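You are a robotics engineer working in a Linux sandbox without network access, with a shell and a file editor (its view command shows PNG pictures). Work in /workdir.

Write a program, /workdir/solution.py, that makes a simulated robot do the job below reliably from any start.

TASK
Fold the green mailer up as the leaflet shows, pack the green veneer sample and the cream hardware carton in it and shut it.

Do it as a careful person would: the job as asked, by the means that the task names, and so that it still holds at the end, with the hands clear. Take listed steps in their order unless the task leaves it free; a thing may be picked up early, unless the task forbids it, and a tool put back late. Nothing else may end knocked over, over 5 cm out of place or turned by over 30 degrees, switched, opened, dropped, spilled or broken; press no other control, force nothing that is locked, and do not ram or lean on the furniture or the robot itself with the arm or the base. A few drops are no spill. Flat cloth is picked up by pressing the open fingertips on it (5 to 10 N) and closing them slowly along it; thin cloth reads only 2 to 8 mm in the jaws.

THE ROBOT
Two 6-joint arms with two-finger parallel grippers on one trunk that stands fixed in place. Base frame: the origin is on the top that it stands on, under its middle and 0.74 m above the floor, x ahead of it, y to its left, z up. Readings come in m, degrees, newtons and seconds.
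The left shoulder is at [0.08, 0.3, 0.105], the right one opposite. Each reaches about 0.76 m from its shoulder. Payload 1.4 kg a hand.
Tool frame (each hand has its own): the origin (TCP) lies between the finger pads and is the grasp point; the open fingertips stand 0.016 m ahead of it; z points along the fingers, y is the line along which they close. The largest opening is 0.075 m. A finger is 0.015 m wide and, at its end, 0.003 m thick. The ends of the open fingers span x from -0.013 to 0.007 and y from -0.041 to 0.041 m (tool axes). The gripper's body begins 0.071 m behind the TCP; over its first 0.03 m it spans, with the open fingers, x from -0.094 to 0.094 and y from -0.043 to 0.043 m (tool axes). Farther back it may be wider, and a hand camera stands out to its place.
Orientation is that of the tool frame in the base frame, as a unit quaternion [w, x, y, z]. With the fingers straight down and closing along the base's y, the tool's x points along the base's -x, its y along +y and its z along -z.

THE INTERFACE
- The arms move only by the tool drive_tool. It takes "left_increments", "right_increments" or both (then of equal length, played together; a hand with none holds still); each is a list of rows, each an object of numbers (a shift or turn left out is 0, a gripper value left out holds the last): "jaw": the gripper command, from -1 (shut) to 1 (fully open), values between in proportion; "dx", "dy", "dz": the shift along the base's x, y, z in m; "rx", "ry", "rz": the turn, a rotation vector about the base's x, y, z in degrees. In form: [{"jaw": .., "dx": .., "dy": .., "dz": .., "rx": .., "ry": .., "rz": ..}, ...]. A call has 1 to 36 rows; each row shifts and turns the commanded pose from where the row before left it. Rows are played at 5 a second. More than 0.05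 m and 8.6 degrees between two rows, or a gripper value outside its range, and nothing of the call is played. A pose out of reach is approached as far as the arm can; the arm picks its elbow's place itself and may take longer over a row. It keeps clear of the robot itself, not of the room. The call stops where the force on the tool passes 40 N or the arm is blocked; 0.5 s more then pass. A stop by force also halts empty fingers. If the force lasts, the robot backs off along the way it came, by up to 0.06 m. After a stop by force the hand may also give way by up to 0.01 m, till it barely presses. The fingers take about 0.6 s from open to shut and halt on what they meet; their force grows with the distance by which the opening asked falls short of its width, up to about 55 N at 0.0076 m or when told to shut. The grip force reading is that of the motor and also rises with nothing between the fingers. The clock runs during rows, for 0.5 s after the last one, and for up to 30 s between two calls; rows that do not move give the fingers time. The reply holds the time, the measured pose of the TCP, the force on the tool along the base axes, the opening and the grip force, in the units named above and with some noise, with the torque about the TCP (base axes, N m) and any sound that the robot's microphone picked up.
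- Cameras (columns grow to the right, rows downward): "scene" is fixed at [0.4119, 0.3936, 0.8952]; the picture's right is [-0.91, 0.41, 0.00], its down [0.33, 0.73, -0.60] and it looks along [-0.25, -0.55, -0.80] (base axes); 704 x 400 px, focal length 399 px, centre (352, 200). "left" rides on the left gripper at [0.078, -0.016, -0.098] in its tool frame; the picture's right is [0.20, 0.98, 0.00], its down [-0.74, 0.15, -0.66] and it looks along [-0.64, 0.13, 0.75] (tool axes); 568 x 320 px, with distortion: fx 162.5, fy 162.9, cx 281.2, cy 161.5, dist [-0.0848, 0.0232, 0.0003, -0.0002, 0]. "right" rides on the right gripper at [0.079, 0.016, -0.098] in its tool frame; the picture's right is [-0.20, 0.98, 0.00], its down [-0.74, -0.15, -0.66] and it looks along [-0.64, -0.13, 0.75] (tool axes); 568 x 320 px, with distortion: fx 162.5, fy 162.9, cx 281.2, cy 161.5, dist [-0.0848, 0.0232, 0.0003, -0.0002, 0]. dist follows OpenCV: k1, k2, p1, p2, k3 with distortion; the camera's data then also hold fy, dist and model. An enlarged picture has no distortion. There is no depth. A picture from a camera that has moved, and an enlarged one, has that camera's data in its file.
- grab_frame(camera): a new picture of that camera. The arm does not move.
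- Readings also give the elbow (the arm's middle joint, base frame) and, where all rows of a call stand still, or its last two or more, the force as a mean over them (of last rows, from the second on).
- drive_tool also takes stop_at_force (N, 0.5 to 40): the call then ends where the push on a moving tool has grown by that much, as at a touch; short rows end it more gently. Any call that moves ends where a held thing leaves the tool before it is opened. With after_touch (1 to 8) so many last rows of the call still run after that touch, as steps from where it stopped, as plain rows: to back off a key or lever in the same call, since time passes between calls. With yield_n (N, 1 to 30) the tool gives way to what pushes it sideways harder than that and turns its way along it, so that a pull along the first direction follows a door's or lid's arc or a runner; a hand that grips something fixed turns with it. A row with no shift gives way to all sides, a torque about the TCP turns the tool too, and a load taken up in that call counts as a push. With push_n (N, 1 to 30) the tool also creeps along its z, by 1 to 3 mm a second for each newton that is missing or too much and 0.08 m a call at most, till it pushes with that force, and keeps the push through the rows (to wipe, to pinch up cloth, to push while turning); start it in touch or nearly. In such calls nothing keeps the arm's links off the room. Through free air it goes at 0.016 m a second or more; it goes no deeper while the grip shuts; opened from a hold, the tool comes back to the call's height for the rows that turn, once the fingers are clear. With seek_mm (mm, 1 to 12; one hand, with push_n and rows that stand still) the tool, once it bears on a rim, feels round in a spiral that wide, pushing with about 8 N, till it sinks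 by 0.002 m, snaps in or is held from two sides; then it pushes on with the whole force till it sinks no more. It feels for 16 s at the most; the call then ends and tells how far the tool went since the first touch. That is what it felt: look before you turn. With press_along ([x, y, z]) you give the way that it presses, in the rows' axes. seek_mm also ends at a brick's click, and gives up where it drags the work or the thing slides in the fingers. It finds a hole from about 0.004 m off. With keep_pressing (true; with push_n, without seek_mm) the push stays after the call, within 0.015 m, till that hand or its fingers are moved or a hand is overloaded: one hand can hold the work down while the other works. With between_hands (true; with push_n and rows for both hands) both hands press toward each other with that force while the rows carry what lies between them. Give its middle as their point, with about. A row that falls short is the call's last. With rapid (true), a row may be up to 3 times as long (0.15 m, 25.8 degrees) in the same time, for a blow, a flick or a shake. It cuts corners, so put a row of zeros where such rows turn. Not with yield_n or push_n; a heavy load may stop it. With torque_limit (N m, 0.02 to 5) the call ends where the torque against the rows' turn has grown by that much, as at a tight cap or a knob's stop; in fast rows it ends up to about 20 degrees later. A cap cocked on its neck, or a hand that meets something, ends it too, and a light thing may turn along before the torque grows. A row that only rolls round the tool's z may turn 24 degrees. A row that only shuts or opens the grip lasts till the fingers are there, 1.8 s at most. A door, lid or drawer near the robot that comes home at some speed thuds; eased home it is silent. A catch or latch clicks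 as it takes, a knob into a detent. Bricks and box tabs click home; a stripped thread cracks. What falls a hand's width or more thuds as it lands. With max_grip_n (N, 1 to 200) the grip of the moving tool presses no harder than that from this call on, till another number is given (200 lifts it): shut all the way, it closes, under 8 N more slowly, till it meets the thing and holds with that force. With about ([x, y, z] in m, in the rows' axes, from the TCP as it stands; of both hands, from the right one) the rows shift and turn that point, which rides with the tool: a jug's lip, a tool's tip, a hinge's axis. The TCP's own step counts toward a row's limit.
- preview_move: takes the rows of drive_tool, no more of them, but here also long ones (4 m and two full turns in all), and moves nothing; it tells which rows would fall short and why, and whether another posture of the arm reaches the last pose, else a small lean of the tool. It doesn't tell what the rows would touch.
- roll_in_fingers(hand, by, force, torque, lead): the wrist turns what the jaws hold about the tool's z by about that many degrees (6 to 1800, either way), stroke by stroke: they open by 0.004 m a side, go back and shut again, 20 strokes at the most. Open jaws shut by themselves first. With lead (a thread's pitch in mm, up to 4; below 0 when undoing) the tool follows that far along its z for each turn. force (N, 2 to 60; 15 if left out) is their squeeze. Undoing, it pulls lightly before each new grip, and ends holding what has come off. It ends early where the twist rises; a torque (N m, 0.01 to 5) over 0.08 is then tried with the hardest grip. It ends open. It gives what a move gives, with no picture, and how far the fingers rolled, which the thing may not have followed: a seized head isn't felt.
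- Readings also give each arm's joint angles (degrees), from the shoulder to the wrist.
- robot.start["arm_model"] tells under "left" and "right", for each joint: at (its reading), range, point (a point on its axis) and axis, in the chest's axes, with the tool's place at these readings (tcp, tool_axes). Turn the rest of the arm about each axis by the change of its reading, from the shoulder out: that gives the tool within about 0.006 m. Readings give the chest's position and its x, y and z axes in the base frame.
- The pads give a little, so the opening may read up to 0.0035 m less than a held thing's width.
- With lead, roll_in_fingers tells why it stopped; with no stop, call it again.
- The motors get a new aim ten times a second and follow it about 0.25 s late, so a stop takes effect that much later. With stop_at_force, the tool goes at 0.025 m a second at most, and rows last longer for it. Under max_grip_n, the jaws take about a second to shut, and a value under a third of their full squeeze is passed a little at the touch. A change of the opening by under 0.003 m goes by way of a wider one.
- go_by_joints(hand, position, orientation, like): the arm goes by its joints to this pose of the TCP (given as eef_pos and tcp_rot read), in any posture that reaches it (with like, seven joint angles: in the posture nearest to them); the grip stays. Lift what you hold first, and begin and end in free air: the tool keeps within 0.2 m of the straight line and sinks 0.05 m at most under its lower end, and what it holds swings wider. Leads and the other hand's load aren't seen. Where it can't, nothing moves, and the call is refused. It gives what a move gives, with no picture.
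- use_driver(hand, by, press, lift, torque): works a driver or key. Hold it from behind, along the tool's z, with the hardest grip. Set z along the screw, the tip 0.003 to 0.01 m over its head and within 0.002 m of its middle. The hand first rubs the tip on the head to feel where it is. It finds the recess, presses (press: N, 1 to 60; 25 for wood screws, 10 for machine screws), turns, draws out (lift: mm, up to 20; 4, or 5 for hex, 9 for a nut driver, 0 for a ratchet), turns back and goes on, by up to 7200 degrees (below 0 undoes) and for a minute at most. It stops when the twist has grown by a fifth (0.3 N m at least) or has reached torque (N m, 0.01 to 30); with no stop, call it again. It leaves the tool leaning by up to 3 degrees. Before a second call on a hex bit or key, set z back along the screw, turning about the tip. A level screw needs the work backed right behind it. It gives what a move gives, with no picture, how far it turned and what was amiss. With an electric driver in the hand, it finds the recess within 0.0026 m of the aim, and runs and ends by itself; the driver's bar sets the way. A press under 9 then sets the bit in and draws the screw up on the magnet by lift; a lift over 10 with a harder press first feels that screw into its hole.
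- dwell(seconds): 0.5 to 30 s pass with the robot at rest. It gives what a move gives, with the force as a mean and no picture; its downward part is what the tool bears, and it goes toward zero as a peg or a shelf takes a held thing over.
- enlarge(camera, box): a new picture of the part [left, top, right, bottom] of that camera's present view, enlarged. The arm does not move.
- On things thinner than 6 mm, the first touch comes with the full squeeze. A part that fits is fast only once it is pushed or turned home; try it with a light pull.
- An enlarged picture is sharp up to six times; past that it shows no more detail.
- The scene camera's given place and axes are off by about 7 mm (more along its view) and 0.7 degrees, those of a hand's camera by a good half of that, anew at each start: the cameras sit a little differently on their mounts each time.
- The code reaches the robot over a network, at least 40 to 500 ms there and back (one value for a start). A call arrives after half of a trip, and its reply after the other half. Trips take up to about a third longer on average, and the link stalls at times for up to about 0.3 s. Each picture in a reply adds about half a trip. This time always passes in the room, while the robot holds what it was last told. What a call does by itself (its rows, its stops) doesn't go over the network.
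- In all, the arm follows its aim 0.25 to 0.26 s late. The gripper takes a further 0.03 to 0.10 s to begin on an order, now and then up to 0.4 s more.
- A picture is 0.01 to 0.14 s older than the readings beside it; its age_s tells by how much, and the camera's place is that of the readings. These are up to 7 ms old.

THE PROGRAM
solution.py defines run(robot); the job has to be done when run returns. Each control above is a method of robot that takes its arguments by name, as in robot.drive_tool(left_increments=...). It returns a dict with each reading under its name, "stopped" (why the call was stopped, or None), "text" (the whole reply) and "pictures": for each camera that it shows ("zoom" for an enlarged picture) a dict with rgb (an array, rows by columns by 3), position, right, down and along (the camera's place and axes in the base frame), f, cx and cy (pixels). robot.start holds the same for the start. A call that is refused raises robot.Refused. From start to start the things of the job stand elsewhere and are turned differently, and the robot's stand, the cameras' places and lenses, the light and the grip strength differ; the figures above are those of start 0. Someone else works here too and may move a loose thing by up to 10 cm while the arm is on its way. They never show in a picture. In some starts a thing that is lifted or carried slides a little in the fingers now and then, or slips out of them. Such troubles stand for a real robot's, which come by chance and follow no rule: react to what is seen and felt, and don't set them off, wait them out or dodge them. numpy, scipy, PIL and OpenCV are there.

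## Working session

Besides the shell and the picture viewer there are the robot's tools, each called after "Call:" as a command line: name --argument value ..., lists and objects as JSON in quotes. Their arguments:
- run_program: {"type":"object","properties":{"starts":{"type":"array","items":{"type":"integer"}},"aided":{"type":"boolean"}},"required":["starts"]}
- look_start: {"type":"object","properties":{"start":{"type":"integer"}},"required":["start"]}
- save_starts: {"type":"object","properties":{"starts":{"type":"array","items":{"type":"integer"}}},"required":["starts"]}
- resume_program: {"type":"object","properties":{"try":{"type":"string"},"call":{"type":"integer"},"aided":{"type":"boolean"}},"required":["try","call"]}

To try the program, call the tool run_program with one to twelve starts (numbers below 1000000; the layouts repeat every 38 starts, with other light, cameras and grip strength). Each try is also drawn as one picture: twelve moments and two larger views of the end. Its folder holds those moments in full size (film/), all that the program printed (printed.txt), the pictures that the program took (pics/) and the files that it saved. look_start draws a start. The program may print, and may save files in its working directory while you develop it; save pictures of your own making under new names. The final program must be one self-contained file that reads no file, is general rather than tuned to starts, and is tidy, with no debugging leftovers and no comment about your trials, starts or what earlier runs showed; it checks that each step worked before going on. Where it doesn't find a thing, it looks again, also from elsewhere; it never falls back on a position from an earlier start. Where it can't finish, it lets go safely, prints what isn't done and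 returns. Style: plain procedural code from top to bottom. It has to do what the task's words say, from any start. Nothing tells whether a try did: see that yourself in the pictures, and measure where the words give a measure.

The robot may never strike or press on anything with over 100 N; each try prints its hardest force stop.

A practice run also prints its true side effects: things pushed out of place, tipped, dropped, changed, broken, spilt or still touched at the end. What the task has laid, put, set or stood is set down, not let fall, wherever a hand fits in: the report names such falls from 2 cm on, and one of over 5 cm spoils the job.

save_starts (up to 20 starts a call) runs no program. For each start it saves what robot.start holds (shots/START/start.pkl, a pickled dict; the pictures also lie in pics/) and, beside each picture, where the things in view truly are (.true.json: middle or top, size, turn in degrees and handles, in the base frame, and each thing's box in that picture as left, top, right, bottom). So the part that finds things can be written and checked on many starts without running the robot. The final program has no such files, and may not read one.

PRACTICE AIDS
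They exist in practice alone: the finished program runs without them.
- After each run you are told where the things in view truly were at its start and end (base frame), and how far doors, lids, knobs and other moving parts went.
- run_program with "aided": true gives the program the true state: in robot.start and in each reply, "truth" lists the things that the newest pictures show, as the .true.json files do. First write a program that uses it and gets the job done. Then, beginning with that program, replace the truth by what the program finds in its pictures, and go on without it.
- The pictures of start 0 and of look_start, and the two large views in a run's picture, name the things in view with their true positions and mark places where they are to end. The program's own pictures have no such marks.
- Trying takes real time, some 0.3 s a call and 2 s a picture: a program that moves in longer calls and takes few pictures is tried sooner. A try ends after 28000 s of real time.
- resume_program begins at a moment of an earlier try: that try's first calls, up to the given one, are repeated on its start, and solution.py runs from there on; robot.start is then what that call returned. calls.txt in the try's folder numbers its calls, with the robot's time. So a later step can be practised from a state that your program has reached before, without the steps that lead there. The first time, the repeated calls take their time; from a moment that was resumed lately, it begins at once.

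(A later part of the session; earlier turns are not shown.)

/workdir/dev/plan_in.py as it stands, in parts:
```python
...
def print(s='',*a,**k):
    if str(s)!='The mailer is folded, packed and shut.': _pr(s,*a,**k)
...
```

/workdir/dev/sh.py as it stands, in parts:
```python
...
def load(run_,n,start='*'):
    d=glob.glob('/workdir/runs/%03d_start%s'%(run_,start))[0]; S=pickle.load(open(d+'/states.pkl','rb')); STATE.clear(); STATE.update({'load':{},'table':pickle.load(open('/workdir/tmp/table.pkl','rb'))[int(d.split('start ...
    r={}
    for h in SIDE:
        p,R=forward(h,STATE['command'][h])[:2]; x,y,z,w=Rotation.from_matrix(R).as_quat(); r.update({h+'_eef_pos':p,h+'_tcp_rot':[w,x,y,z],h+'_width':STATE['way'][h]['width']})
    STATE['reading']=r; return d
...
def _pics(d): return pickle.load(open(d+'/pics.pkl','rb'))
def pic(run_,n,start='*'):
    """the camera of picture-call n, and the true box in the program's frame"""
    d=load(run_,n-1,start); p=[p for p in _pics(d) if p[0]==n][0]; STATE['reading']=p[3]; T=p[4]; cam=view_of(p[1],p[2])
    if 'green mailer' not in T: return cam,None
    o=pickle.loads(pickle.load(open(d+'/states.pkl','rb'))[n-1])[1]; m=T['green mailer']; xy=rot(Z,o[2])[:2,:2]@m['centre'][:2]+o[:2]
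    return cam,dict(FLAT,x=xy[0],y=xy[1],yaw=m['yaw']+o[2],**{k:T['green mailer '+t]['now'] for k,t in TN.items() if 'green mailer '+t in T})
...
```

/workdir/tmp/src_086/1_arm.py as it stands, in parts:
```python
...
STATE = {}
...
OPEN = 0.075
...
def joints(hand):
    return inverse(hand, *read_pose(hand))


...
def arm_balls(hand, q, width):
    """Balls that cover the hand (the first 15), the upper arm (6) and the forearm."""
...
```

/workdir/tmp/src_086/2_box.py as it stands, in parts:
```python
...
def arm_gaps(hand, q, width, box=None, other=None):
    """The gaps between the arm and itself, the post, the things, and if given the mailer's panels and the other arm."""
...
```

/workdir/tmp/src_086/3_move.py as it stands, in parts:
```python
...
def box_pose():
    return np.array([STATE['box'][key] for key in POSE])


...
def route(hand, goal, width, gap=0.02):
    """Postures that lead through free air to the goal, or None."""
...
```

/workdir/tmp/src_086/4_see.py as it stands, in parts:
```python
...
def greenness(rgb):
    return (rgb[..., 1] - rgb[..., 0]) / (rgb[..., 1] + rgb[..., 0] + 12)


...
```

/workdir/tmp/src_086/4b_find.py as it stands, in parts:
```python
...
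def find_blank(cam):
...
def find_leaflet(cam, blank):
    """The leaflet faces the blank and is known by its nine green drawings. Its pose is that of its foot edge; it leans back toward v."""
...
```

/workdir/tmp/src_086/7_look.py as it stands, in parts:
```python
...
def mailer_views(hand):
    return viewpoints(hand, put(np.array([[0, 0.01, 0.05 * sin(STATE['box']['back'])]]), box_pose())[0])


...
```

```bash
cd /workdir && cat dev/sh.py | head -80; ls; ls -d */*086* 2>/dev/null; d=$(ls -d */086_start3 2>/dev/null); ls $d $d/pics; cat $d/calls.txt | cut -c1-150
```

```text
"""offline shell: exec this, then boot(n)"""
import os; os.environ['OMP_NUM_THREADS']=os.environ['OPENBLAS_NUM_THREADS']='1'
import sys,glob,time,pickle,json
from PIL import Image
sys.path.insert(0,'/workdir/dev'); from mock import Mock
for _f in sorted(glob.glob('/workdir/src/*.py')): exec(compile(open(_f).read(),_f,'exec'))
np.set_printoptions(precision=3,suppress=True,linewidth=170)
def boot(n):
    g=globals(); g['N']=n
    if 'OUT' not in g: exec(open('/workdir/dev/plan_in.py').read(),g)
    g['do_job']=g['find_mailer']; STATE.clear(); run(Mock(n))
def sheet(ims,cols,name='a'):
    h,w=np.max([i.shape[:2] for i in ims],0); ims=[np.pad(np.clip(i,0,255).astype(np.uint8),((0,h-i.shape[0]),(0,w-i.shape[1]),(0,0))) for i in ims]; ims+=[0*ims[0]]*(-len(ims)%cols)
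    Image.fromarray(np.vstack([np.hstack(ims[i:i+cols]) for i in range(0,len(ims),cols)])).save(f'/workdir/tmp/{name}.png')
def why(h,ways,pose):
    L=[]
    for i,w in enumerate(at_pose(ways,pose)):
        q=true_inverse(h,w['p'],w['R']); B=arm_balls(h,q,w['width'])
        for qq in (q,postures(h,[w])[0]): m=np.minimum(qq-JOINT_LOW,JOINT_HIGH-qq); L.append((m.min(),'J%d'%(m.argmin()+1),i))
        for a,b,n,k in ((B[:15],B[15:20],'own',10),(B,POST,'post',0),(B[:15],np.array([[*foot_of(h)[:2],.03,.045]]),'foot',0),(B,item_balls(),'item',0)): L.append((1000*ball_gap(a,b)+k,n,i))
        L+=[(1000*(B[10:,2]-B[10:,3]).min(),'table',i),(1000*(leaflet_distance(B[:,:3])-B[:,3]).min()-8,'leaf',i)]
    seen={}
    for v,n,i in sorted(L): seen.setdefault(n,'%d%s@%d'%(v,n,i))
    return ' '.join(list(seen.values())[:3])
def gapwhy(hand,ways,ow,pose,**k):
    a,b=[arm_balls(h,postures(h,at_pose([backed_off(w,0) for w in p],pose)),0) for h,p in((hand,ways),(OTHER[hand],ow))]
    d=np.linalg.norm(a[:,:,None,None,:3]-b[...,:3],axis=-1)-a[:,:,None,None,3]-b[...,3]; l=np.vstack([a,b]); c=(card_distance(panel_frames(lying_at(pose,dict(STATE['box'],**k))),l[...,:3])-l[...,3]); c[:,:16]=1
    return 'gap%d w%db%d-w%db%d'%(1000*d.min()+20,*np.unravel_index(d.argmin(),d.shape))+' card%d w%db%d'%(1000*c.min()+10,*np.unravel_index(c.argmin(),c.shape))
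def diag(jobs,helps,top=2,**k):
    for hand,side,ways in jobs:
        P=PLACES; r=room_at(hand,ways,P); r[r>0]=np.minimum(r[r>0],2*mailer_room(P[r>0])); L=[]
        for hold in HOLDS:
            if hold[0]!=hand: ow=helps(hold,side); b=room_at(hold[0],hold_path(hold,easy_wall())[:3:2]+ow,P,r); L.append((b.max(),(b>5).sum(),hold,b.argmax()))
        for v,n,hold,i in sorted(L)[::-1][:top]:
            ow=helps(hold,side)
            print(hand[0],'alone%d'%r.max(),*(('%.0f n%d'%(v,n),hold[1:],P[i],why(hand,ways,P[i]),'/',why(hold[0],hold_path(hold,easy_wall())[:3:2]+ow,P[i]),gapwhy(hand,ways,ow,P[i],**k)) if v>0 else '-'))
            if v<=0: break
from functools import lru_cache
def seg(a,b,d=4): a,b=np.array(a,float),np.array(b,float); return np.linspace(a,b,max(2,int(np.linalg.norm(b-a)/d)+1))
@lru_cache(99)
def cloud(w,s=-1):
    """balls in the tool frame, mm"""
    P=[]
    for z in (16,13,10,6,2,-2,-6,-10,-15,-20,-25,-30,-35,-40,-45,-50,-57):
        x0=np.interp(-z,[-16,0,20,37,47,51],[-4,-19,-38,-55,-75,-95]); t=np.interp(-z,[-16,0,12,20,35,50,58],[3,4.5,7,10,16,22,24])
        for sg in(1,-1):
            for y in ((w/2+t,) if w<3 else (w/2,w/2+t)): P.append(seg((x0,sg*y,z),(8,sg*y,z),5 if z>-12 else 9))
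    for z in(-58,-72,-86):
        c=[(-96,-44,z),(8,-44,z),(8,44,z),(-96,44,z)]
        for a,b in zip(c,c[1:]+c[:1]): P.append(seg(a,b,9))
    P=np.vstack(P); P=np.c_[P,0*P[:,0]]
    B=[(-44,0,-100,29),(-44,0,-125,29),(-80,0,-95,18),(-44,0,-166,42),(85,-16*s,-108,17)]+[(*p,5) for p in seg((-15,0,-122),(70,-16*s,-112),10)]
    return np.vstack([P,B])/1000
def pts(way,s=-1):
    c=cloud(round(way['width']*1000),s); return way['p']+c[:,:3]@way['R'].T,c[:,3]
def gaps(way,box,s=-1,names=NAMES):
    P,r=pts(way,s); F=panel_frames(box); d={n:1000*(card_distance(F,P,[n])-r).min() for n in names}; d['table']=1000*(P[:,2]-r).min(); return d
def near(way,lim=8,s=-1,**ang): return ' '.join('%s:%d'%(k,v) for k,v in gaps(way,dict(FLAT,**ang),s).items() if v<lim)
def load(run_,n,start='*'):
    d=glob.glob('/workdir/runs/%03d_start%s'%(run_,start))[0]; S=pickle.load(open(d+'/states.pkl','rb')); STATE.clear(); STATE.update({'load':{},'table':pickle.load(open('/workdir/tmp/table.pkl','rb'))[int(d.split('start')[1])%38],**pickle.loads(S[n])[0]})
    r={}
    for h in SIDE:
        p,R=forward(h,STATE['command'][h])[:2]; x,y,z,w=Rotation.from_matrix(R).as_quat(); r.update({h+'_eef_pos':p,h+'_tcp_rot':[w,x,y,z],h+'_width':STATE['way'][h]['width']})
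    STATE['reading']=r; return d
TN={'front':'front wall','back':'back wall','lid':'lid','tuck':'tuck flap'}
for t_,s_ in (('+','right'),('-','left')): TN.update({'outer'+t_:s_+' outer wall','top'+t_:s_+' wall top','inner'+t_:s_+' inner wall','front ear'+t_:s_+' front ear','back ear'+t_:s_+' back ear','wing'+t_:s_+' lid wing'})
@lru_cache(4)
def _pics(d): return pickle.load(open(d+'/pics.pkl','rb'))
def pic(run_,n,start='*'):
    """the camera of picture-call n, and the true box in the program's frame"""
    d=load(run_,n-1,start); p=[p for p in _pics(d) if p[0]==n][0]; STATE['reading']=p[3]; T=p[4]; cam=view_of(p[1],p[2])
    if 'green mailer' not in T: return cam,None
    o=pickle.loads(pickle.load(open(d+'/states.pkl','rb'))[n-1])[1]; m=T['green mailer']; xy=rot(Z,o[2])[:2,:2]@m['centre'][:2]+o[:2]
    return cam,dict(FLAT,x=xy[0],y=xy[1],yaw=m['yaw']+o[2],**{k:T['green mailer '+t]['now'] for k,t in TN.items() if 'green mailer '+t in T})
def draw(cam,box=None,k=1):
    im=cv2.resize((255*(cam['rgb']/255)**.8).astype(np.uint8),None,fx=k,fy=k)
    if box is not None:
        _,P,uv,nm=outline_in_view(panel_frames(box),cam); off=edge_offsets(cam,uv,nm,3)/slack(cam,P) if len(uv) else []
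        for p,o in zip(uv,off): cv2.circle(im,tuple(int(v) for v in (p+.5)*k),1,(255,255,0) if abs(o)<1.2 else (255,0,0) if np.isnan(o) else (0,128,255),-1)
    return im
dev
ed
lg
lt
mk
mo
pics
rs
runs
shots
solution.py
src
start0
tmp
runs/086_start11
runs/086_start12
runs/086_start16
runs/086_start22
runs/086_start25
runs/086_start3
tmp/src_086
runs/086_start3:
calls.txt
film
film.png
log.txt
pics
pics.pkl
printed.txt
solution.py
states.pkl
t26.png

runs/086_start3/pics:
000_left.json
000_left.png
000_right.json
000_right.png
000_scene.json
000_scene.png
006_scene.json
006_scene.png
007_zoom.json
007_zoom.png
009_right.json
009_right.png
012_right.json
012_right.png
015_right.json
015_right.png
017_right.json
017_right.png
021_right.json
021_right.png
023_left.json
023_left.png
024_left.json
024_left.png
026_left.json
026_left.png
027_left.json
027_left.png
028_left.json
028_left.png
029_left.json
029_left.png
031_left.json
031_left.png
032_left.json
032_left.png
033_left.json
033_left.png
034_zoom.json
034_zoom.png
1 0.9 s go_by_joints
2 2.0 s go_by_joints
3 4.3 s drive_tool
4 6.6 s drive_tool
5 7.0 s grab_frame
6 8.0 s enlarge
7 11.7 s drive_tool
8 12.1 s grab_frame
9 16.7 s drive_tool
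10 17.0 s grab_frame
11 26.0 s drive_tool
12 26.4 s grab_frame
13 30.8 s drive_tool
14 31.2 s grab_frame
15 37.2 s drive_tool
16 37.6 s grab_frame
17 41.7 s drive_tool
18 42.1 s grab_frame
19 43.5 s grab_frame
20 45.0 s grab_frame
21 46.5 s grab_frame
22 47.9 s grab_frame
23 49.3 s grab_frame
24 50.8 s grab_frame
25 51.7 s grab_frame
26 52.4 s grab_frame
27 53.1 s enlarge
28 54.5 s go_by_joints
29 55.5 s go_by_joints
30 57.2 s drive_tool
31 58.2 s go_by_joints
32 59.3 s go_by_joints
33 60.7 s drive_tool
```

```bash
cd /workdir && cat src/3_move*; cat > tmp/q.py <<'E'
exec(open('dev/sh.py').read())
load(86,18,3)
print(box_pose(),STATE['leaflet'],STATE['rest'],STATE['command'])
cam,box=pic(86,18,3)
STATE['camera']={'left':cam}
q=mailer_views('left'); print(len(q))
print(arm_gaps('left',STATE['command']['left'],OPEN,STATE['box'],arm_balls('right',joints('right'),OPEN)))
for k in q[:6]: print(k, bool(route('left',k,OPEN)))
E
python3 tmp/q.py
```

```text
# ---------------------------------------------------------------- moving

def tool_axes(along, camera_side):
    """The tool's axes from the way its fingers point and the side that its camera is on."""
    z = unit(np.asarray(along, float))
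    x = unit(camera_side - z * (z @ camera_side))
    return np.column_stack([x, np.cross(z, x), z])


def leaning(to_u, to_v, camera):
    """The axes of a tool that points down, its camera at that heading, with its body leant over."""
    return turn_of([-to_v, to_u, 0]) @ tool_axes(-Z, rot(Z, camera)[:, 0])


def step(point, R, width, finger=0, force=(0, 0, 0), pace=0.03):
    """A waypoint with the fingertips' middle, or the tip of finger 1 or -1, at the point, pressing with the force."""
    at = TIP + finger * width / 2 * Y
    return dict(p=np.asarray(point, float) - R @ at, R=R, width=width, at=at, force=np.asarray(force, float), pace=pace)


def backed_off(way, distance, direction=None):
    """The waypoint drawn back along the fingers, or moved in the given direction, without its force."""
    direction = -way['R'][:, 2] if direction is None else direction
    return dict(way, p=way['p'] + distance * direction, force=np.zeros(3))


def placed(ways, R, t):
    return [dict(way, p=t + R @ way['p'], R=R @ way['R'], force=R @ way['force']) for way in ways]


def box_pose():
    return np.array([STATE['box'][key] for key in POSE])


def at_pose(ways, pose):
    return placed(ways, rot(Z, pose[2]), np.array([*pose[:2], 0]))


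def on_box(ways):
    return at_pose(ways, box_pose())


def mirrored(ways, side):
    """The waypoints for the mailer's + side, turned into those for the given side."""
    M = np.array([side, 1, 1.])
    return [dict(way, p=way['p'] * M, R=M[:, None] * way['R'] * [1, side, 1], at=way['at'] * [1, side, 1],
                 force=way['force'] * M) for way in ways]


def between(a, b, share):
    way = {key: a[key] + (b[key] - a[key]) * share for key in ('p', 'width', 'at', 'force', 'pace')}
    return dict(way, R=turn_of(turn_between(a['R'], b['R']) * share) @ a['R'])


def pressing(hand, q, at, force):
    """The joint commands that make the force: the soft joints are aimed past their places."""
    p, R, places, axes = true_forward(hand, q)
    return q + (MOTOR_GIVE + LINK_GIVE) * joint_torques(places, axes, p + (R @ at[..., None])[..., 0], force)


def postures(hand, ways):
    p, R, at, force = (np.array([way[key] for way in ways]) for key in ('p', 'R', 'at', 'force'))
    return pressing(hand, true_inverse(hand, p, R), at, force)


def way_at(hand, q, width=OPEN):
    p, R = true_forward(hand, q)[:2]
    return step(p + R @ TIP, R, width)


def lag(hand):
    """How far the fingertips have stayed behind their waypoint."""
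    p, R = true_forward(hand, joints(hand))[:2]
    return np.linalg.norm(p - STATE['way'][hand]['p'] + (R - STATE['way'][hand]['R']) @ TIP)


def take_pose(hand):
    """Take the pose where the hand stands as the one last commanded."""
    STATE['command'][hand] = joints(hand)
    STATE['way'][hand] = way_at(hand, joints(hand), opening(hand))


def settle(hand):
    """Command the hand's pose outright, so that the next shifts start from a known pose."""
    p, R = forward(hand, STATE['command'][hand])[:2]
    x, y, z, w = Rotation.from_matrix(R).as_quat()
    with suppress(STATE['robot'].Refused):
        STATE['reading'] = STATE['robot'].go_by_joints(hand=hand, position=p.tolist(), orientation=[w, x, y, z],
                                                       like=np.insert(STATE['command'][hand], 2, 0).tolist())


def stand_still():
    STATE['grips'] = {}
    for hand in SIDE:
        take_pose(hand)
        settle(hand)


def take_up_again():
    """After a stop, bring both hands back to what they were last commanded."""
    wanted = dict(STATE['command'])
    for hand in SIDE:
        STATE['command'][hand] = joints(hand)
        settle(hand)
    tracks = in_short_rows({hand: (np.linspace(STATE['command'][hand], wanted[hand], 4)[1:], [0] * 3) for hand in SIDE})
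    rows = {hand + '_increments': rows_for(hand, q) for hand, (q, _) in tracks.items()}
    STATE.update(reading=STATE['robot'].drive_tool(**rows), command=wanted)
    if STATE['reading']['stopped']:
        stand_still()
        raise Trouble('a move was cut short')


def rows_for(hand, q, widths=None):
    """The rows that lead through the postures; without widths, the jaws stay as they are."""
    p, R = forward(hand, np.vstack([STATE['command'][hand], q]))[:2]
    numbers = np.c_[np.diff(p, axis=0), turn_between(R[:-1], R[1:])]
    if widths is not None:
        numbers = np.c_[numbers, np.clip(np.array(widths) / OPEN * 2 - 1, -1, 1)]
    return [dict(zip(('dx', 'dy', 'dz', 'rx', 'ry', 'rz', 'jaw'), row)) for row in numbers.tolist()]


def in_short_rows(tracks):
    """The tracks, with more postures put in where a step is too long for one row."""
    whole = {hand: np.c_[np.vstack([STATE['command'][hand], q]), np.r_[widths[0], widths]] for hand, (q, widths) in tracks.items()}
    parts = 1
    for hand, track in whole.items():
        p, R = forward(hand, track[:, :6])[:2]
        size = np.maximum(np.linalg.norm(np.diff(p, axis=0), axis=1) / 0.049, np.linalg.norm(turn_between(R[:-1], R[1:]), axis=1) / 8.4)
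        parts = np.maximum(parts, np.where(size < 1, 1, size + 1.2).astype(int))
    fine = {hand: np.vstack([np.linspace(a, b, n + 1)[1:] for a, b, n in zip(track, track[1:], parts)]) for hand, track in whole.items()}
    return {hand: (track[:, :6], track[:, 6]) for hand, track in fine.items()}


def play(tracks, **options):
    """Send each hand's postures and openings, one a row. The move goes on if card gives way in the jaws or a free arm only lags."""
    for hand, (q, widths) in tracks.items():
        if joint_room(q[-1]) < 0 or joint_room(q).min() < min(0, joint_room(STATE['command'][hand])) - 0.5:
            raise Trouble('the %s arm cannot reach a pose' % hand)
    tracks = in_short_rows(tracks)
    done, count = 0, len(tracks[hand][0])
    while done < count:
        rows = {hand + '_increments': rows_for(hand, q[done:done + 36], widths[done:done + 36]) for hand, (q, widths) in tracks.items()}
        reply = STATE['reading'] = STATE['robot'].drive_tool(**rows, **options)
        STATE['clicks'] += reply['text'].count('click')
        unloaded = max(np.linalg.norm(reply[hand + '_contact_force']) for hand in tracks) < 10 and 'something' not in reply['text']
        gave_way = re.search(r'row (\d+).*(held thing left%s)' % ('|blocked' * bool(unloaded)), reply['stopped'] or '')
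        slipped = any(opening(hand) < least for hand, least in STATE['grips'].items())
        if slipped or reply['stopped'] and not gave_way or 'out of reach' in reply['text']:
            stand_still()
            raise Trouble('the load has slipped out of the jaws' if slipped else 'a move was cut short')
        done = min(count, done + (int(gave_way[1]) if gave_way else 36))
        for hand, (q, widths) in tracks.items():
            STATE['command'][hand] = q[done - 1]
        if gave_way:
            take_up_again()


def move_hands(paths, rest=0, **options):
    """Take the hands through their waypoints together, on straight lines."""
    fine = {hand: [STATE['way'][hand]] for hand in paths}
    for goals in zip(*paths.values()):
        legs = [(hand, fine[hand][-1], goal) for hand, goal in zip(paths, goals)]
        count = max(max(np.linalg.norm(b['p'] - a['p']), np.linalg.norm(turn_between(a['R'], b['R'])) / 250,
                        abs(b['width'] - a['width'])) / b['pace'] + np.linalg.norm(b['force'] - a['force']) / 5
                    for _, a, b in legs)
        for hand, a, b in legs:
            fine[hand] += [between(a, b, share) for share in np.linspace(0, 1, int(count + 0.99) + 1)[1:-1]] + [b]
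    fine = {hand: ways[1:] + ways[-1:] * rest for hand, ways in fine.items()}
    play({hand: (postures(hand, ways), [way['width'] for way in ways]) for hand, ways in fine.items()}, **options)
    for hand, ways in fine.items():
        STATE['way'][hand] = ways[-1]


def move(hand, ways, rest=0, **options):
    move_hands({hand: ways}, rest, **options)


def route(hand, goal, width, gap=0.02):
    """Postures that lead through free air to the goal, or None."""
    start, other = STATE['command'][hand], arm_balls(OTHER[hand], joints(OTHER[hand]), OPEN)

    def gaps(q):
        return arm_gaps(hand, q, opening(hand) if hand in STATE['load'] else width, STATE['box'], other)
    first, last = np.minimum(gaps(np.array([start, goal])) - 0.002, gap)

    def free(q):
        away = [abs(q - end).max(-1, keepdims=True) * 0.0006 for end in (start, goal)]
        return (gaps(q) > np.minimum(gap, np.minimum(first + away[0], last + away[1]))).all((0, -1))
    if free(np.linspace(start, goal, 50)):
        return [start, goal]
    rng = np.random.default_rng(0)
    for spread in (10, 15, 20, 25, 30, 40, 50):
        ends = np.linspace(start, goal, 9)[rng.integers(0, 4, (150, 2)) + [0, 5]]
        bends = np.clip(ends + spread * (rng.normal(size=(150, 1, 6)) + 0.5 * rng.normal(size=ends.shape)),
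                        JOINT_LOW + 4, JOINT_HIGH - 4)
        tries = np.concatenate([0 * bends[:, :1] + start, bends, 0 * bends[:, :1] + goal], 1)
        for count in (2, 7):
            tries = tries[free(np.linspace(tries[:, :-1], tries[:, 1:], count)).all(1)]
        for corners in tries[np.argsort(abs(np.diff(tries, axis=1)).max(2).sum(1))]:
            if free(np.linspace(corners[:-1], corners[1:], 40)).all():
                return list(corners)
    return None


def travel(hand, way):
    """Go through free air to the waypoint."""
    goal = postures(hand, [way])[0]
    corners = route(hand, goal, way['width']) or route(hand, goal, way['width'], 0.007)
    if corners is None:
        raise Trouble('the %s arm finds no free way' % hand)
    q = np.vstack([np.linspace(a, b, 100) for a, b in zip(corners, corners[1:])])
    p, R = forward(hand, q)[:2]
    effort = np.max([np.linalg.norm(np.diff(p, axis=0), axis=1) / 0.04, abs(np.diff(q, axis=0)).max(1) / 9,
                     np.linalg.norm(turn_between(R[:-1], R[1:]), axis=1) / 8], 0)
    effort = np.r_[0, np.cumsum(effort)]
    marks = np.linspace(0, effort[-1], int(effort[-1]) + 2)[1:]
    q = np.column_stack([np.interp(marks, effort, column) for column in q.T])
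    play({hand: (q, np.where(marks < marks[-1] / 3, min(way['width'], STATE['way'][hand]['width']), way['width']))})
    STATE['way'][hand] = way
    if lag(hand) > 0.012:
        settle(hand)


def visit(hand, ways, **options):
    travel(hand, ways[0])
    move(hand, ways[1:], **options)


def let_go(hand):
    """Open the fingers a little and draw them back."""
    take_pose(hand)
    way = dict(STATE['way'][hand], width=min(OPEN, opening(hand) + 0.02))
    for distance in (0.07, 0.04, 0.02, 0):
        away = backed_off(way, distance, unit(Z - 2 * way['R'][:, 2]))
        if joint_room(postures(hand, [away])[0]) > 0:
            return move(hand, [way, way, away])


[  0.241  -0.38  -10.002] [ 0.101 -0.238 59.1  ] {'left': array([15,  0, 85, 75, 90,  0]), 'right': array([-40, -15, 105,  75,  90,   0])} {'left': array([15.   , -0.002, 85.   , 75.015, 90.   , -0.   ]), 'right': array([-40.   , -15.001, 105.   ,  75.012,  90.   ,   0.   ])}
0
[ 0.115  0.241  0.22   0.04  -0.124  0.541  0.647  0.486  0.391  0.345  0.54   0.544  0.537  0.649  0.473  0.35   0.54   0.544  0.537  0.649  0.481  0.353  0.101  0.447]
```

```bash
cd /workdir && cat src/6_plan*; grep -n "def arm_gaps" -A32 src/2_box.py
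```

```text
# ---------------------------------------------------------------- choosing where the mailer should lie

HOLDS = list(product(SIDE, (1, -1), (125, 100, 135, 85)))
PLACES = lattice(np.arange(0.12, 0.53, 0.015), np.arange(-0.45, 0.46, 0.015), range(-198, 20, 6))


def wrapped(change):
    """A change of pose, with its turn taken the short way round."""
    return change - 360 * np.round(change / 360 * Z)


def room_at(hand, ways, poses, room=30.0, other=None):
    """For each pose of the ways, the arm's least room on them: in degrees at a joint or in millimetres round the arm."""
    room, turns = np.zeros(len(poses)) + room, rot(Z, poses[:, 2])
    for exact, way in product((False, True), ways):
        live = np.flatnonzero(room > 0)
        if not len(live):
            break
        p, R = turns[live] @ way['p'] + poses[live] * [1, 1, 0], turns[live] @ way['R']
        if exact:
            q = true_inverse(hand, p, R)
            aim = pressing(hand, q, way['at'], turns[live] @ way['force'])
            room[live] = np.min([room[live], joint_room(q), joint_room(aim), 1000 * body_gap(hand, aim),
                                 1000 * arm_room(hand, q, way['width'], other=other)], 0)
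        else:
            room[live[joint_room(inverse(hand, p, R)) < -3]] = 0
    return room


def mailer_room(poses):
    """For each pose, how far (mm) the mailer keeps from the things round it and, with more care, its weight from the table's edge."""
    rim = rim_points(panel_frames(lying_at(0 * Z, STATE['box'])))[::6]
    points = with_radii(put(rim, poses), [0.012] * len(rim))
    feet = [[*foot_of(hand)[:2], z, 0.055] for hand in SIDE for z in (0.03, 0.1)]
    return 1000 * np.min([leaflet_distance(points[..., :3]).min(-1) - 0.012, ball_gap(points, item_balls()),
                          ball_gap(points[..., rim[:, 2] > 0.015, :], np.vstack([POST[:8], feet])),
                          0.22 * (on_table(put(np.array([[0, 0.06, 0], [0, -0.02, 0]]), poses)).min(-1) - 0.012)], 0)


def gap_between(hand, ways, other_ways, poses, shape):
    """For each pose, the least gap (mm) between the two arms on their ways, and between their links and the mailer."""
    turns, middles, arms = rot(Z, poses[:, 2])[:, None], poses[:, None] * [1, 1, 0], []
    for arm, path in ((hand, ways), (OTHER[hand], other_ways))[:1 + bool(other_ways)]:
        p, R = (np.array([way[key] for way in path if 'alone' not in way]) for key in 'pR')
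        arms.append(arm_balls(arm, true_inverse(arm, put(p, poses), turns @ R), 0))
    links = np.concatenate(arms, 1)[:, :, 20:]
    card = card_distance(panel_frames(lying_at(0 * Z, shape)), (links[..., :3] - middles[:, None]) @ turns, NAMES[:5]) - links[..., 3]
    apart = ball_gap(*(balls.reshape(len(poses), -1, 4) for balls in arms)) if other_ways else 1
    return 1000 * np.minimum(apart - 0.008, card.min((1, 2)) + 0.01)


def best_of(places, jobs, helps, angles):
    """The job (hand, side, ways), the other hand's hold and the mailer's pose that leave the arms the most room, and that room.

    helps(hold, side) gives the ways of the other hand; the angles are those of panels that the job takes out of the arms' way.
    """
    change = wrapped(places - box_pose())
    poses = box_pose() + np.vstack([0 * Z, change])
    effort = np.r_[-1.5, 12 * np.hypot(*change.T[:2]) + 0.02 * abs(change[:, 2])]
    best, choice = -99, None
    for hand, side, ways in jobs:
        room = room_at(hand, ways, poses, 13)
        room[room > 0] = np.minimum(room[room > 0], 2 * mailer_room(poses[room > 0]))
        for hold in (hold for hold in HOLDS if hold[0] != hand):
            other_ways = helps(hold, side)
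            both = room_at(hold[0], hold_path(hold, easy_wall())[:3:2] + other_ways, poses, room)
            toll = effort + (hold != STATE['hold']) + 2 * (hold[1] == side) + 1.5 * (hold[2] != 125) + 999 * (both <= 0)
            for batch in np.array_split(np.argsort(toll - both)[:400], min(20, len(poses))):
                if both[batch[0]] - toll[batch[0]] > best:
                    least = np.minimum(both[batch], gap_between(hand, ways, other_ways, poses[batch], dict(STATE['box'], **angles)))
                    scores = least - toll[batch] - 999 * (least <= 0)
                    if scores.max() > best:
                        best, choice = scores.max(), ((hand, side, ways), hold, poses[batch[scores.argmax()]], least[scores.argmax()])
    return choice


def best_place(jobs, helps, **angles):
    """Like best_of, first among the places nearby and then ever farther."""
    away = np.linalg.norm(wrapped(PLACES - box_pose()) * [1, 1, 0.002], axis=1)
    for places, enough in ((PLACES[away < 0.07], 10), (PLACES[::5], 10), (PLACES, 0)):
        choice = best_of(places, jobs, helps, angles)
        if choice and choice[3] > enough:
            return choice
    raise Trouble('there is no place where both hands reach the mailer')


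def hold_room(poses):
    """For each of the mailer's poses and each hold, the arm's room while the other arm rests."""
    resting = {hand: arm_balls(hand, STATE['rest'][hand], OPEN) for hand in SIDE}
    return np.stack([room_at(hold[0], hold_path(hold, easy_wall())[:3:2], poses, other=resting[OTHER[hold[0]]]) for hold in HOLDS], -1)


def easy_wall():
    """The angle at which the front wall is held while the mailer is moved."""
    return (68, 83, 88)[min(2, len(STATE['folded']))]


def next_stroke(goal, last_hold):
    """The hold for the next stroke on the mailer's way to the goal, the number of poses that it lasts, and the whole way; or None."""
    start, rng = box_pose(), np.random.default_rng(0)
    change = wrapped(goal - start)
    least, choice = 50, None
    for count, enough in ((1, 2.5), (100, 4.5), (500, 50)):
        changes = change - np.outer(np.arange(count) % 2, Z) * 360 * np.sign(change[2]) * (abs(change[2]) > 100)
        corners = start + np.linspace(0, 1, 4)[:, None, None] * changes
        corners[1:3, 1:] += (rng.normal(size=(count - 1, 3)) + rng.normal(size=(2, count - 1, 3))) * [0.035, 0.05, 15]
        length = (np.linalg.norm(np.diff(corners, axis=0) * [1, 1, 0.004], axis=2)).sum(0)
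        steps = int(np.median(length) / 0.075) + 1
        tracks = np.concatenate([np.linspace(a, b, steps, endpoint=False) for a, b in zip(corners, corners[1:])] + [corners[3:]])
        clear = mailer_room(tracks)
        free = (clear >= min(0, clear[0, 0]) - 1).all(0)
        if not free.any():
            continue
        tracks, length = tracks[:, free], length[free]
        room = hold_room(tracks.reshape(-1, 3))
        toll = np.where(room > 0, np.exp(-abs(room) / 3), 99).reshape(len(tracks), -1, len(HOLDS))
        to_go, swaps = toll[-1] + [last_hold not in (None, hold) for hold in HOLDS], []
        for here in toll[-2::-1]:
            stay = here + to_go
            to_go = np.minimum(stay, 1 + 3 * here + (stay + 2 * here).min(1, keepdims=True))
            swaps.insert(0, to_go < stay)
        cost = stay + length[:, None] + [hold != STATE['hold'] for hold in HOLDS]
        track, k = np.unravel_index(cost.argmin(), cost.shape)
        if cost.min() < least:
            least, choice = cost.min(), (HOLDS[k], ([swap[track, k] for swap in swaps[1:]] + [True]).index(True) + 2, tracks[:, track])
        if least < enough:
            return choice
    return None


122:def arm_gaps(hand, q, width, box=None, other=None):
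123-    """The gaps between the arm and itself, the post, the things, and if given the mailer's panels and the other arm."""
124-    balls = arm_balls(hand, q, width)
125-    c, r = balls[..., :3], balls[..., 3]
126-    ahead = ((c[..., 11, :] - foot_of(hand)) * rot(Z, -SIDE[hand] * q[..., 0])[..., 0]).sum(-1)
127-    gaps = [body_gap(hand, q), ahead - 0.04,
128-            ball_gap(np.delete(balls, 15, -2), np.vstack([POST, item_balls(), [*foot_of(OTHER[hand]), 0.1]])),
129-            (c[..., 2] - r)[..., 10:].min(-1), np.delete(leaflet_distance(c) - r, [15, 16], -1).min(-1) - 0.008]
130-    if box is not None:
131-        frames = panel_frames(box)
132-        if hand in STATE['load']:
133-            p, R = true_forward(hand, q)[:2]
134-            balls = np.concatenate([balls, with_radii(p[..., None, :] + STATE['load'][hand] @ np.swapaxes(R, -1, -2), [0.022] * 8)], -2)
135-            c, r = balls[..., :3], balls[..., 3]
136-        gaps += [np.delete(card_distance(frames, c, [name]) - r, 15, -1).min(-1) for name in NAMES]
137-        gaps.append(np.delete(c[..., 2] - r, 15, -1).min(-1) - 0.012)
138-    if other is not None:
139-        gaps.append(ball_gap(balls, other) - 0.005)
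140-    return np.stack(gaps, -1)
141-
142-
143-def arm_room(hand, q, width, box=None, other=None):
144-    return arm_gaps(hand, q, width, box, other).min(-1)
145-
146-
```

View /workdir/runs/086_start3/pics/006_scene.png

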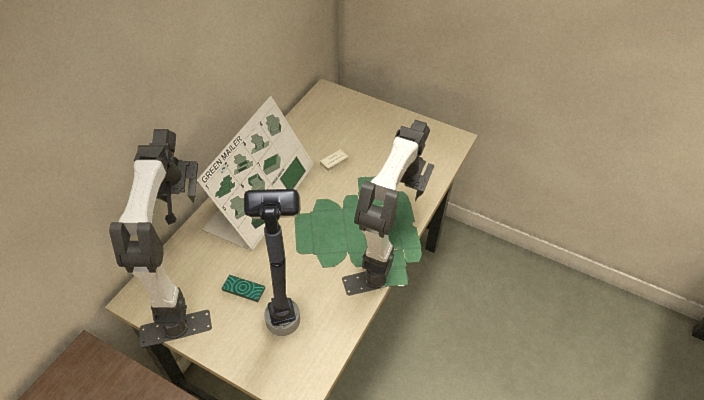

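```bash
cd /workdir && cat src/4b_find.py; grep -n "def leaflet_distance" -B12 -A14 src/2_box.py; ls shots | tr '\n' ' '; ls dev
```

```text
# ---------------------------------------------------------------- finding things

def rays(cam, uv):
    K = np.array([[cam['fx'], 0, cam['cx']], [0, cam['fy'], cam['cy']], [0, 0, 1]])
    flat = cv2.undistortPoints(uv.astype(float)[:, None], K, np.array(cam['dist'], float))[:, 0]
    return np.c_[flat, np.ones(len(flat))] @ cam['R'].T


def clear_view(cam):
    """A picture that is 1 where the robot does not hide the view and 0 elsewhere."""
    height, width = cam['rgb'].shape[:2]
    rows, columns = np.arange(1.5, height, 4), np.arange(1.5, width, 4)
    ray = rays(cam, lattice(rows, columns)[:, ::-1])
    ends = cam['p'] + ray * (cam['p'][2] / np.maximum(-ray[:, 2:], 0.05))
    clear = ~hidden_by(cam['robot'], cam['p'], ends).reshape(len(rows), -1)
    clear[[0, -1]] = clear[:, [0, -1]] = False
    return cv2.resize(clear.astype(np.float32), (width, height), interpolation=cv2.INTER_NEAREST)


def best_pose(score, poses, steps, tries=12):
    """The pose that scores highest, and its score: the best of the given ones are refined in ever smaller steps."""
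    scores = np.concatenate([score(part) for part in np.array_split(poses, len(poses) // 5000 + 1)])
    poses = poses[np.argsort(-scores)[:tries]]
    for share in (0.7, 0.5, 0.35, 0.25, 0.15, 0.1, 0.05):
        near = poses[:, None] + share * np.array(steps) * lattice(*[(0, -1, 1)] * 3)
        scores = score(near.reshape(-1, 3)).reshape(len(poses), -1)
        poses = near[np.arange(len(poses)), scores.argmax(1)]
    return poses[scores.max(1).argmax()], scores.max()


def green_pattern(cam, green, plain, threshold):
    """A score for poses, up to 1 where the first points fall on green and the others do not."""
    image = cv2.GaussianBlur(np.tanh((greenness(cam['rgb']) - threshold) / 0.05) * clear_view(cam), (0, 0), 1)
    points, weights = np.vstack([green, plain]), np.repeat([0.5 / len(green), -0.5 / len(plain)], [len(green), len(plain)])
    return lambda poses: sample(image, project(cam, put(points, poses))) @ weights


def find_blank(cam):
    spots = lattice(np.arange(-0.245, 0.25, 0.035), np.arange(-0.14, 0.32, 0.035), [CARD])
    distance = card_distance(panel_frames(FLAT), spots)
    score = green_pattern(cam, spots[distance < 0.001], spots[abs(distance - 0.02) < 0.017], 0.09)
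    places = lattice(np.arange(-0.1, 0.7, 0.025), np.arange(-0.7, 0.7, 0.025), [0])
    near = cv2.dilate(greenness(cam['rgb']), np.ones((41, 41)))
    places = places[sample(near, project(cam, places[None]))[0] > 0.09]
    return best_pose(score, (places[:, None] + lattice([0], [0], range(-180, 180, 10))).reshape(-1, 3), (0.025, 0.025, 10))


def find_leaflet(cam, blank):
    """The leaflet faces the blank and is known by its nine green drawings. Its pose is that of its foot edge; it leans back toward v."""
    def on_board(spots):
        return np.array(spots) / 1000 @ [[1, 0, 0], [0, cos(63), sin(63)]]
    drawings = [(-153, 214), (-52, 225), (50, 222), (149, 225), (-156, 130), (-51, 133), (48, 138), (-100, 50), (102, 46)]
    paper = [(-102, 245), (0, 240), (100, 240), (-102, 135), (-7, 145), (115, 135), (170, 135), (-15, 48), (20, 48), (-180, 48),
             (185, 48), (-175, 180), (-85, 182), (50, 182), (150, 175), (-185, 85), (0, 90), (150, 100), (50, 280), (180, 280)]
    score = green_pattern(cam, on_board(drawings), on_board(paper), np.median(greenness(cam['rgb'])) + 0.055)
    yaws = lattice(blank[:1], blank[1:2], range(-180, 180, 6))
    poses = put(lattice(np.arange(-0.25, 0.25, 0.015), np.arange(0.18, 0.5, 0.015), [0]), yaws) + yaws[:, None] * Z
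    return best_pose(score, poses.reshape(-1, 3), (0.015, 0.015, 6))


def find_table(cams):
    """The pose of the table's front edge, straight ahead of the leaflet: the line where the top's even colour ends."""
    edge = lattice(np.linspace(-0.5, 0.5, 80), [0], [0])
    views = [(cam, np.log(cam['rgb'] + 15), clear_view(cam) * (greenness(cam['rgb']) < 0.1)) for cam in cams]

    def score(poses):
        total = 0
        for cam, image, clear in views:
            outside, inside, deeper = (project(cam, put(edge + offset * Y, poses)) for offset in (-0.007, 0.007, 0.05))
            across, within = (np.minimum(np.linalg.norm(sample(image, uv) - sample(image, inside), axis=2), 0.25) for uv in (outside, deeper))
            total += ((across - 0.7 * within) * sample(clear, inside) * sample(clear, deeper)).mean(1)
        return total
    turned = STATE['leaflet'] + lattice([0], [0], np.arange(-16, 16, 0.5))
    poses = put(lattice([0], np.arange(-0.66, -0.38, 0.004), [0]), turned) + turned[:, None] * Z
    return best_pose(score, poses.reshape(-1, 3), (0.002, 0.002, 0.5))[0]


def silhouette(cam, box, scale=1):
    """A picture, at that scale, that is 1 where the mailer is."""
    shape = np.zeros(np.rint(np.multiply(cam['rgb'].shape[:2], scale)).astype(int), np.uint8)
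    corners = np.clip((project(cam, rim_points(panel_frames(box))) + 0.5) * scale * 8 - 4, -2e4, 2e4).astype(np.int32)
    for outline in np.split(corners, np.flatnonzero(np.diff(RIM[:, 0])) + 1):
        cv2.fillPoly(shape, [outline], 1, shift=3)
    return shape


def match_green(box, cams, names, far=False):
    """Change the named values till the mailer covers the green in the pictures best; it may have moved far."""
    views = []
    for cam in cams:
        scale = min(1, 300 * np.linalg.norm(cam['p'] - [box['x'], box['y'], 0]) / cam['fx'])
        green = np.tanh((greenness(cam['rgb']) - 0.085) / 0.04) * clear_view(cam)
        if STATE['packed']:
            contents = project(cam, put(lattice([-0.08, 0.08], [-0.045, 0.045], [0.015, 0.04]), box_pose()))
            cv2.fillConvexPoly(green, cv2.convexHull(contents.astype(np.int32)), 0)
        views.append((cam, scale, cv2.resize(green, None, fx=scale, fy=scale, interpolation=cv2.INTER_AREA)))

    def cover(trial):
        total = sum(green[silhouette(cam, trial, scale) > 0].sum() for cam, scale, green in views)
        return total - 0.25 * sum(abs(trial[name] - box[name]) * (1000 if name in 'xy' else 1) for name in box)
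    shifts = lattice(*[np.arange(-6, 7) * 0.02] * 2, range(-30, 31, 15)) if far else [0 * Z]
    best = max((lying_at(shift + [box[name] for name in POSE], box) for shift in shifts), key=cover)
    for size in (4, 2, 2, 1):
        for name in names:
            values = best[name] + size * (0.0025 if name in 'xy' else 1.5) * np.arange(-3, 4)
            if name in PANELS and size > 1:
                values = np.r_[best[name], 0:115:8]
            best = max((dict(best, **{name: value}) for value in values), key=cover)
    return best


def find_item(cam, name, spots):
    """The item's pose near one of the spots, known by the four edges of its top and by its colour; None if it is not there."""
    if not len(spots):
        return None
    size, image = ITEMS[name], np.log(cam['rgb'] + 15)
    normals = np.array([X, Y, -X, -Y])[:, None]
    rim = (normals / 2 + np.cross(Z, normals) * np.linspace(-0.42, 0.42, 7)[:, None] + Z) * size
    slope = np.linalg.norm(np.gradient(image, axis=(0, 1)), axis=(0, 3))
    busy = np.log(cv2.GaussianBlur(np.minimum(slope, 0.1), (0, 0), 1.5) + 0.005)
    bare = cv2.erode(clear_view(cam) * (1 - silhouette(cam, STATE['box'])), np.ones((5, 5)))

    def at(picture, points, poses):
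        values = sample(picture, project(cam, put(points.reshape(-1, 3), poses)))
        return values.reshape(len(poses), 4, 7, -1).mean(2)

    def beside(picture, poses):
        seen, values = (at(layer, rim + 0.025 * normals, poses) for layer in (bare, (picture.T * bare.T).T))
        return values + (1 - seen) * values.sum(1, keepdims=True) / np.maximum(seen.sum(1, keepdims=True), 1.2)

    def outlined(poses):
        edge, inside, around = np.sort([at(busy, rim, poses), at(busy, rim * [0.5, 0.4, 1], poses), beside(busy, poses)], 2)[..., 0]
        return 0.8 * edge @ [0.4, 0.3, 0.2, 0.1] + 0.2 * inside.mean(1) - around @ [0.3, 0.3, 0.3, 0.1]

    def tinted(poses):
        around = beside(image, poses)
        ground = np.median(around, 1, keepdims=True)
        even = np.sort(abs(around - ground).max(2), 1)[:, 2] < 0.35
        r, g, b = (at(image, rim * [0.6, 0.6, 1], poses) - ground).T
        if name == 'veneer sample':
            return even & ((g - r).mean(0) > 0.1) & ((b - r).mean(0) > 0.7 * (g - r).mean(0))
        return even & (abs(g - r).max(0) < 0.09) & (abs(r - 0.2).max(0) < 0.35)

    def edges(poses):
        contrast = np.linalg.norm(at(image, rim + 0.0016 * normals, poses) - at(image, rim - 0.0016 * normals, poses), axis=2)
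        return np.log(np.minimum(np.sort(contrast, 1), 0.4) + 0.01) @ [0.4, 0.3, 0.2, 0.1]
    poses = (spots[:, None] * [1, 1, 0] + lattice([0, 0.01], [0, 0.01], range(0, 180, 15))).reshape(-1, 3)
    pose, plainness = best_pose(lambda poses: outlined(poses) + 3 * tinted(poses) - 3, poses, (0.01, 0.01, 15), 40)
    poses = pose + lattice(*[np.arange(-5, 6)] * 3) * [0.002, 0.002, 2]
    pose = best_pose(lambda poses: edges(poses) + 2 * outlined(poses), poses, (0.002, 0.002, 2))[0]
    return pose if plainness + edges(pose[None])[0] > (-0.6 if name == 'veneer sample' else -1.15) else None


76-    """The least gap between each set of balls and the others."""
77-    c, o = balls[..., :3], np.swapaxes(others, -1, -2)
78-    squares = (c * c).sum(-1)[..., None] - 2 * c @ o[..., :3, :] + (o[..., :3, :] ** 2).sum(-2, keepdims=True)
79-    return (np.sqrt(np.maximum(squares, 0)) - balls[..., 3:] - o[..., 3:, :]).min((-1, -2), initial=1)
80-
81-
82-def seen_from(name, points):
83-    """The points along the leaflet's or the table's front edge, behind that edge and above the table."""
84-    x, y, yaw = STATE[name]
85-    return np.moveaxis((points - [x, y, 0]) @ rot(Z, yaw), -1, 0)
86-
87-
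88:def leaflet_distance(points):
89-    """The distance to the leaflet, to the wall behind it and to what stands beside the table."""
90-    (a, b, z), (aside, behind, _) = seen_from('leaflet', points), seen_from('table', points)
91-    beyond = np.array([z * cos(63) - b * sin(63), abs(a) - 0.21, z - 0.265])
92-    leaflet = np.hypot(np.maximum(beyond[::2].max(0), 0), np.maximum(beyond[1], 0)) + np.minimum(beyond.max(0), 0)
93-    return np.min([leaflet, 0.745 - behind, 0.77 - abs(aside)], 0)
94-
95-
96-def on_table(points):
97-    """How far the points lie within the table's top."""
98-    aside, behind, _ = seen_from('table', points)
99-    return np.min([0.54 - abs(aside), behind, 0.68 - behind], 0)
100-
101-
102-def item_points(name):
0 1 10 11 12 13 14 15 16 17 18 19 2 20 21 22 23 24 25 26 27 28 29 3 30 31 32 33 34 35 36 37 38 39 4 5 6 7 8 9 base0.py
base1.py
base2.py
body.py
cal26.py
e1.py
e10.py
e11.py
e12.py
e2.py
e3.py
e4.py
e5.py
e6.py
e7.py
e8.py
e9.py
ed.py
h.py
insist.py
items.py
kin.py
lib.py
looks.py
map.py
mock.py
model.py
mont.py
opt.py
plan.py
plan_in.py
probe.py
real.py
res.py
sh.py
slow.py
stepsB.py
stop.py
titems.py
x.py
x1.py
x2.py
x2b.py
x3.py
x4.py
x5.py
x6_lid.py
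```

```bash
cd /workdir && grep -n "def greenness" -A8 src/4_see.py; cat dev/mock.py | head -40; cat > tmp/q.py <<'E'
exec(open('dev/sh.py').read())
d=load(86,18,3)
P=_pics(d); print([(p[0],p[1]) for p in P][:5])
S=pickle.load(open(d+'/states.pkl','rb'))
for n in (0,1,2,3,4,5,6,7):
    s=pickle.loads(S[n])[0]; print(n,s.get('leaflet'),s.get('places'),s.get('table'))
cam,box=pic(86,5,3)
b=find_blank(cam); print(b); print(find_leaflet(cam,b[0])); print(np.median(greenness(cam['rgb'])))
print([k for k in P[0][4]]); 
for k,v in P[0][4].items():
    if 'leaf' in k or k=='green mailer': print(k,v)
E
python3 tmp/q.py
```

```text
70:def greenness(rgb):
71-    return (rgb[..., 1] - rgb[..., 0]) / (rgb[..., 1] + rgb[..., 0] + 12)
72-
73-
74-def outline_in_view(frames, cam):
75-    """The points of the box's silhouette that the camera sees, with their normals in the picture."""
76-    k = RIM[:, 0].astype(int)
77-    R = np.array([frames[n][0] for n in NAMES])[k]
78-    t = np.array([frames[n][1] for n in NAMES])[k]
"""kinematic stand-in: python3 dev/mock.py START [file]"""
import sys,os,pickle,json,numpy as np,time
from scipy.spatial.transform import Rotation as Ro
K={}; exec(open('/workdir/dev/kin.py').read(),K)
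class Mock:
    class Refused(Exception): pass
    def __init__(s,n):
        s.start=pickle.load(open(f'/workdir/shots/{n}/start.pkl','rb')); s.start['truth']=json.load(open(f'/workdir/shots/{n}/pics/000_scene.true.json'))['things']
        s.P={h:(np.array(s.start[h+'_eef_pos']),Ro.from_quat(s.start[h+'_tcp_rot'],scalar_first=True).as_matrix()) for h in('left','right')}; s.w={'left':.075,'right':.075}; s.t=0; s.calls=0
    def rep(s,text=''):
        s.calls+=1; r=dict(time=s.t,stopped=None,text=text,truth=s.start['truth'],pictures={})
        for h,(p,R) in s.P.items():
            r.update({h+'_eef_pos':list(p),h+'_tcp_rot':list(Ro.from_matrix(R).as_quat(scalar_first=True)),h+'_contact_force':[0,0,0],h+'_mean force':[0,0,0],h+'_moment':[0,0,0],h+'_width':s.w[h],h+'_grip_force':0,h+'_joint angles':list(np.insert(K['ik'](h,p,R)[0],2,0))})
        return r
    def go_by_joints(s,hand,position,orientation,like): s.P[hand]=(np.array(position),Ro.from_quat(orientation,scalar_first=True).as_matrix()); return s.rep()
    def dwell(s,seconds): s.t+=seconds; return s.rep()
    def drive_tool(s,**k):
        text=''
        for h in s.P:
            rows=k.get(h+'_increments')
            if rows is None: continue
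            assert 1<=len(rows)<=36
            for i,d in enumerate(rows):
                t=np.array([d.get(a,0) for a in('dx','dy','dz')]); w=np.array([d.get(a,0) for a in('rx','ry','rz')])
                if np.linalg.norm(t)>0.05 or np.linalg.norm(w)>8.6: raise s.Refused(f'row too long {t} {w}')
                p,R=s.P[h]; p=p+t; R=Ro.from_rotvec(w,degrees=True).as_matrix()@R; q,m=K['ik'](h,p,R)
                if m<-1: text=f'{h} hand out of reach {np.round(q)}'; break
                s.P[h]=(p,R)
                if 'jaw' in d: s.w[h]=(d['jaw']+1)*.0375
            s.t+=len(rows)*.2+.5
        return s.rep(text)
    def grab_frame(s,camera): return dict(pictures={camera:s.start['pictures'][camera]},truth=s.start['truth'])
    def enlarge(s,camera,box): return dict(pictures={'zoom':s.start['pictures'][camera]},truth=s.start['truth'])
if __name__=='__main__':
    os.makedirs('/workdir/tmp/mock',exist_ok=True); src=open(sys.argv[2] if len(sys.argv)>2 else '/workdir/solution.py').read(); os.chdir('/workdir/tmp/mock')
    g={}; exec(compile(src,'/workdir/solution.py','exec'),g); m=Mock(int(sys.argv[1])); t=time.time(); g['run'](m); print('mock: sim %.0f s, %d calls, cpu %.1f s'%(m.t,m.calls,time.time()-t))
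[(5, 'scene'), (6, 'scene'), (8, 'right'), (10, 'right'), (12, 'right')]
0 None None None
1 None None None
2 [ 0.099 -0.239 59.4  ] [array([  0.246,  -0.369, -10.   ])] [ 0.376 -0.53  44.2  ]
3 [ 0.099 -0.239 59.4  ] [array([  0.246,  -0.369, -10.   ])] [ 0.376 -0.53  44.2  ]
4 [ 0.099 -0.239 59.4  ] [array([  0.246,  -0.369, -10.   ])] [ 0.376 -0.53  44.2  ]
5 [ 0.101 -0.238 59.1  ] [array([  0.246,  -0.369, -10.   ])] [ 0.379 -0.535 44.5  ]
6 [ 0.101 -0.238 59.1  ] [array([  0.246,  -0.369, -10.   ])] [ 0.379 -0.535 44.5  ]
7 [ 0.101 -0.238 59.1  ] [array([  0.246,  -0.369, -10.   ])] [ 0.379 -0.535 44.5  ]
(array([ 0.249, -0.364, -9.   ]), np.float64(0.5263039206388733))
(array([ 0.101, -0.237, 59.1  ]), np.float64(0.42961595024334603))
-0.047169954
['green mailer', 'green veneer sample', 'green mailer inside', 'cream hardware carton', 'green mailer front wall', 'green mailer left front ear', 'green mailer right front ear', 'green mailer left outer wall', 'green mailer right outer wall', 'leaflet', 'green mailer right wall top', 'green mailer left inner wall', 'green mailer right inner wall', 'green mailer back wall', 'green mailer left back ear', 'green mailer right back ear', 'green mailer lid']
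green mailer {'name': 'green mailer', 'centre': [0.244, -0.379, 0.002], 'size': [0.196, 0.113, 0.003], 'yaw': -10.0, 'tilt': 0, 'foot_top_z': [0.0, 0.003]}
leaflet {'name': 'leaflet', 'centre': [0.484, -0.023, 0.133], 'size': [0.42, 0.193, 0.265], 'yaw': -41.0, 'tilt': 0, 'foot_top_z': [0.0, 0.265]}
```

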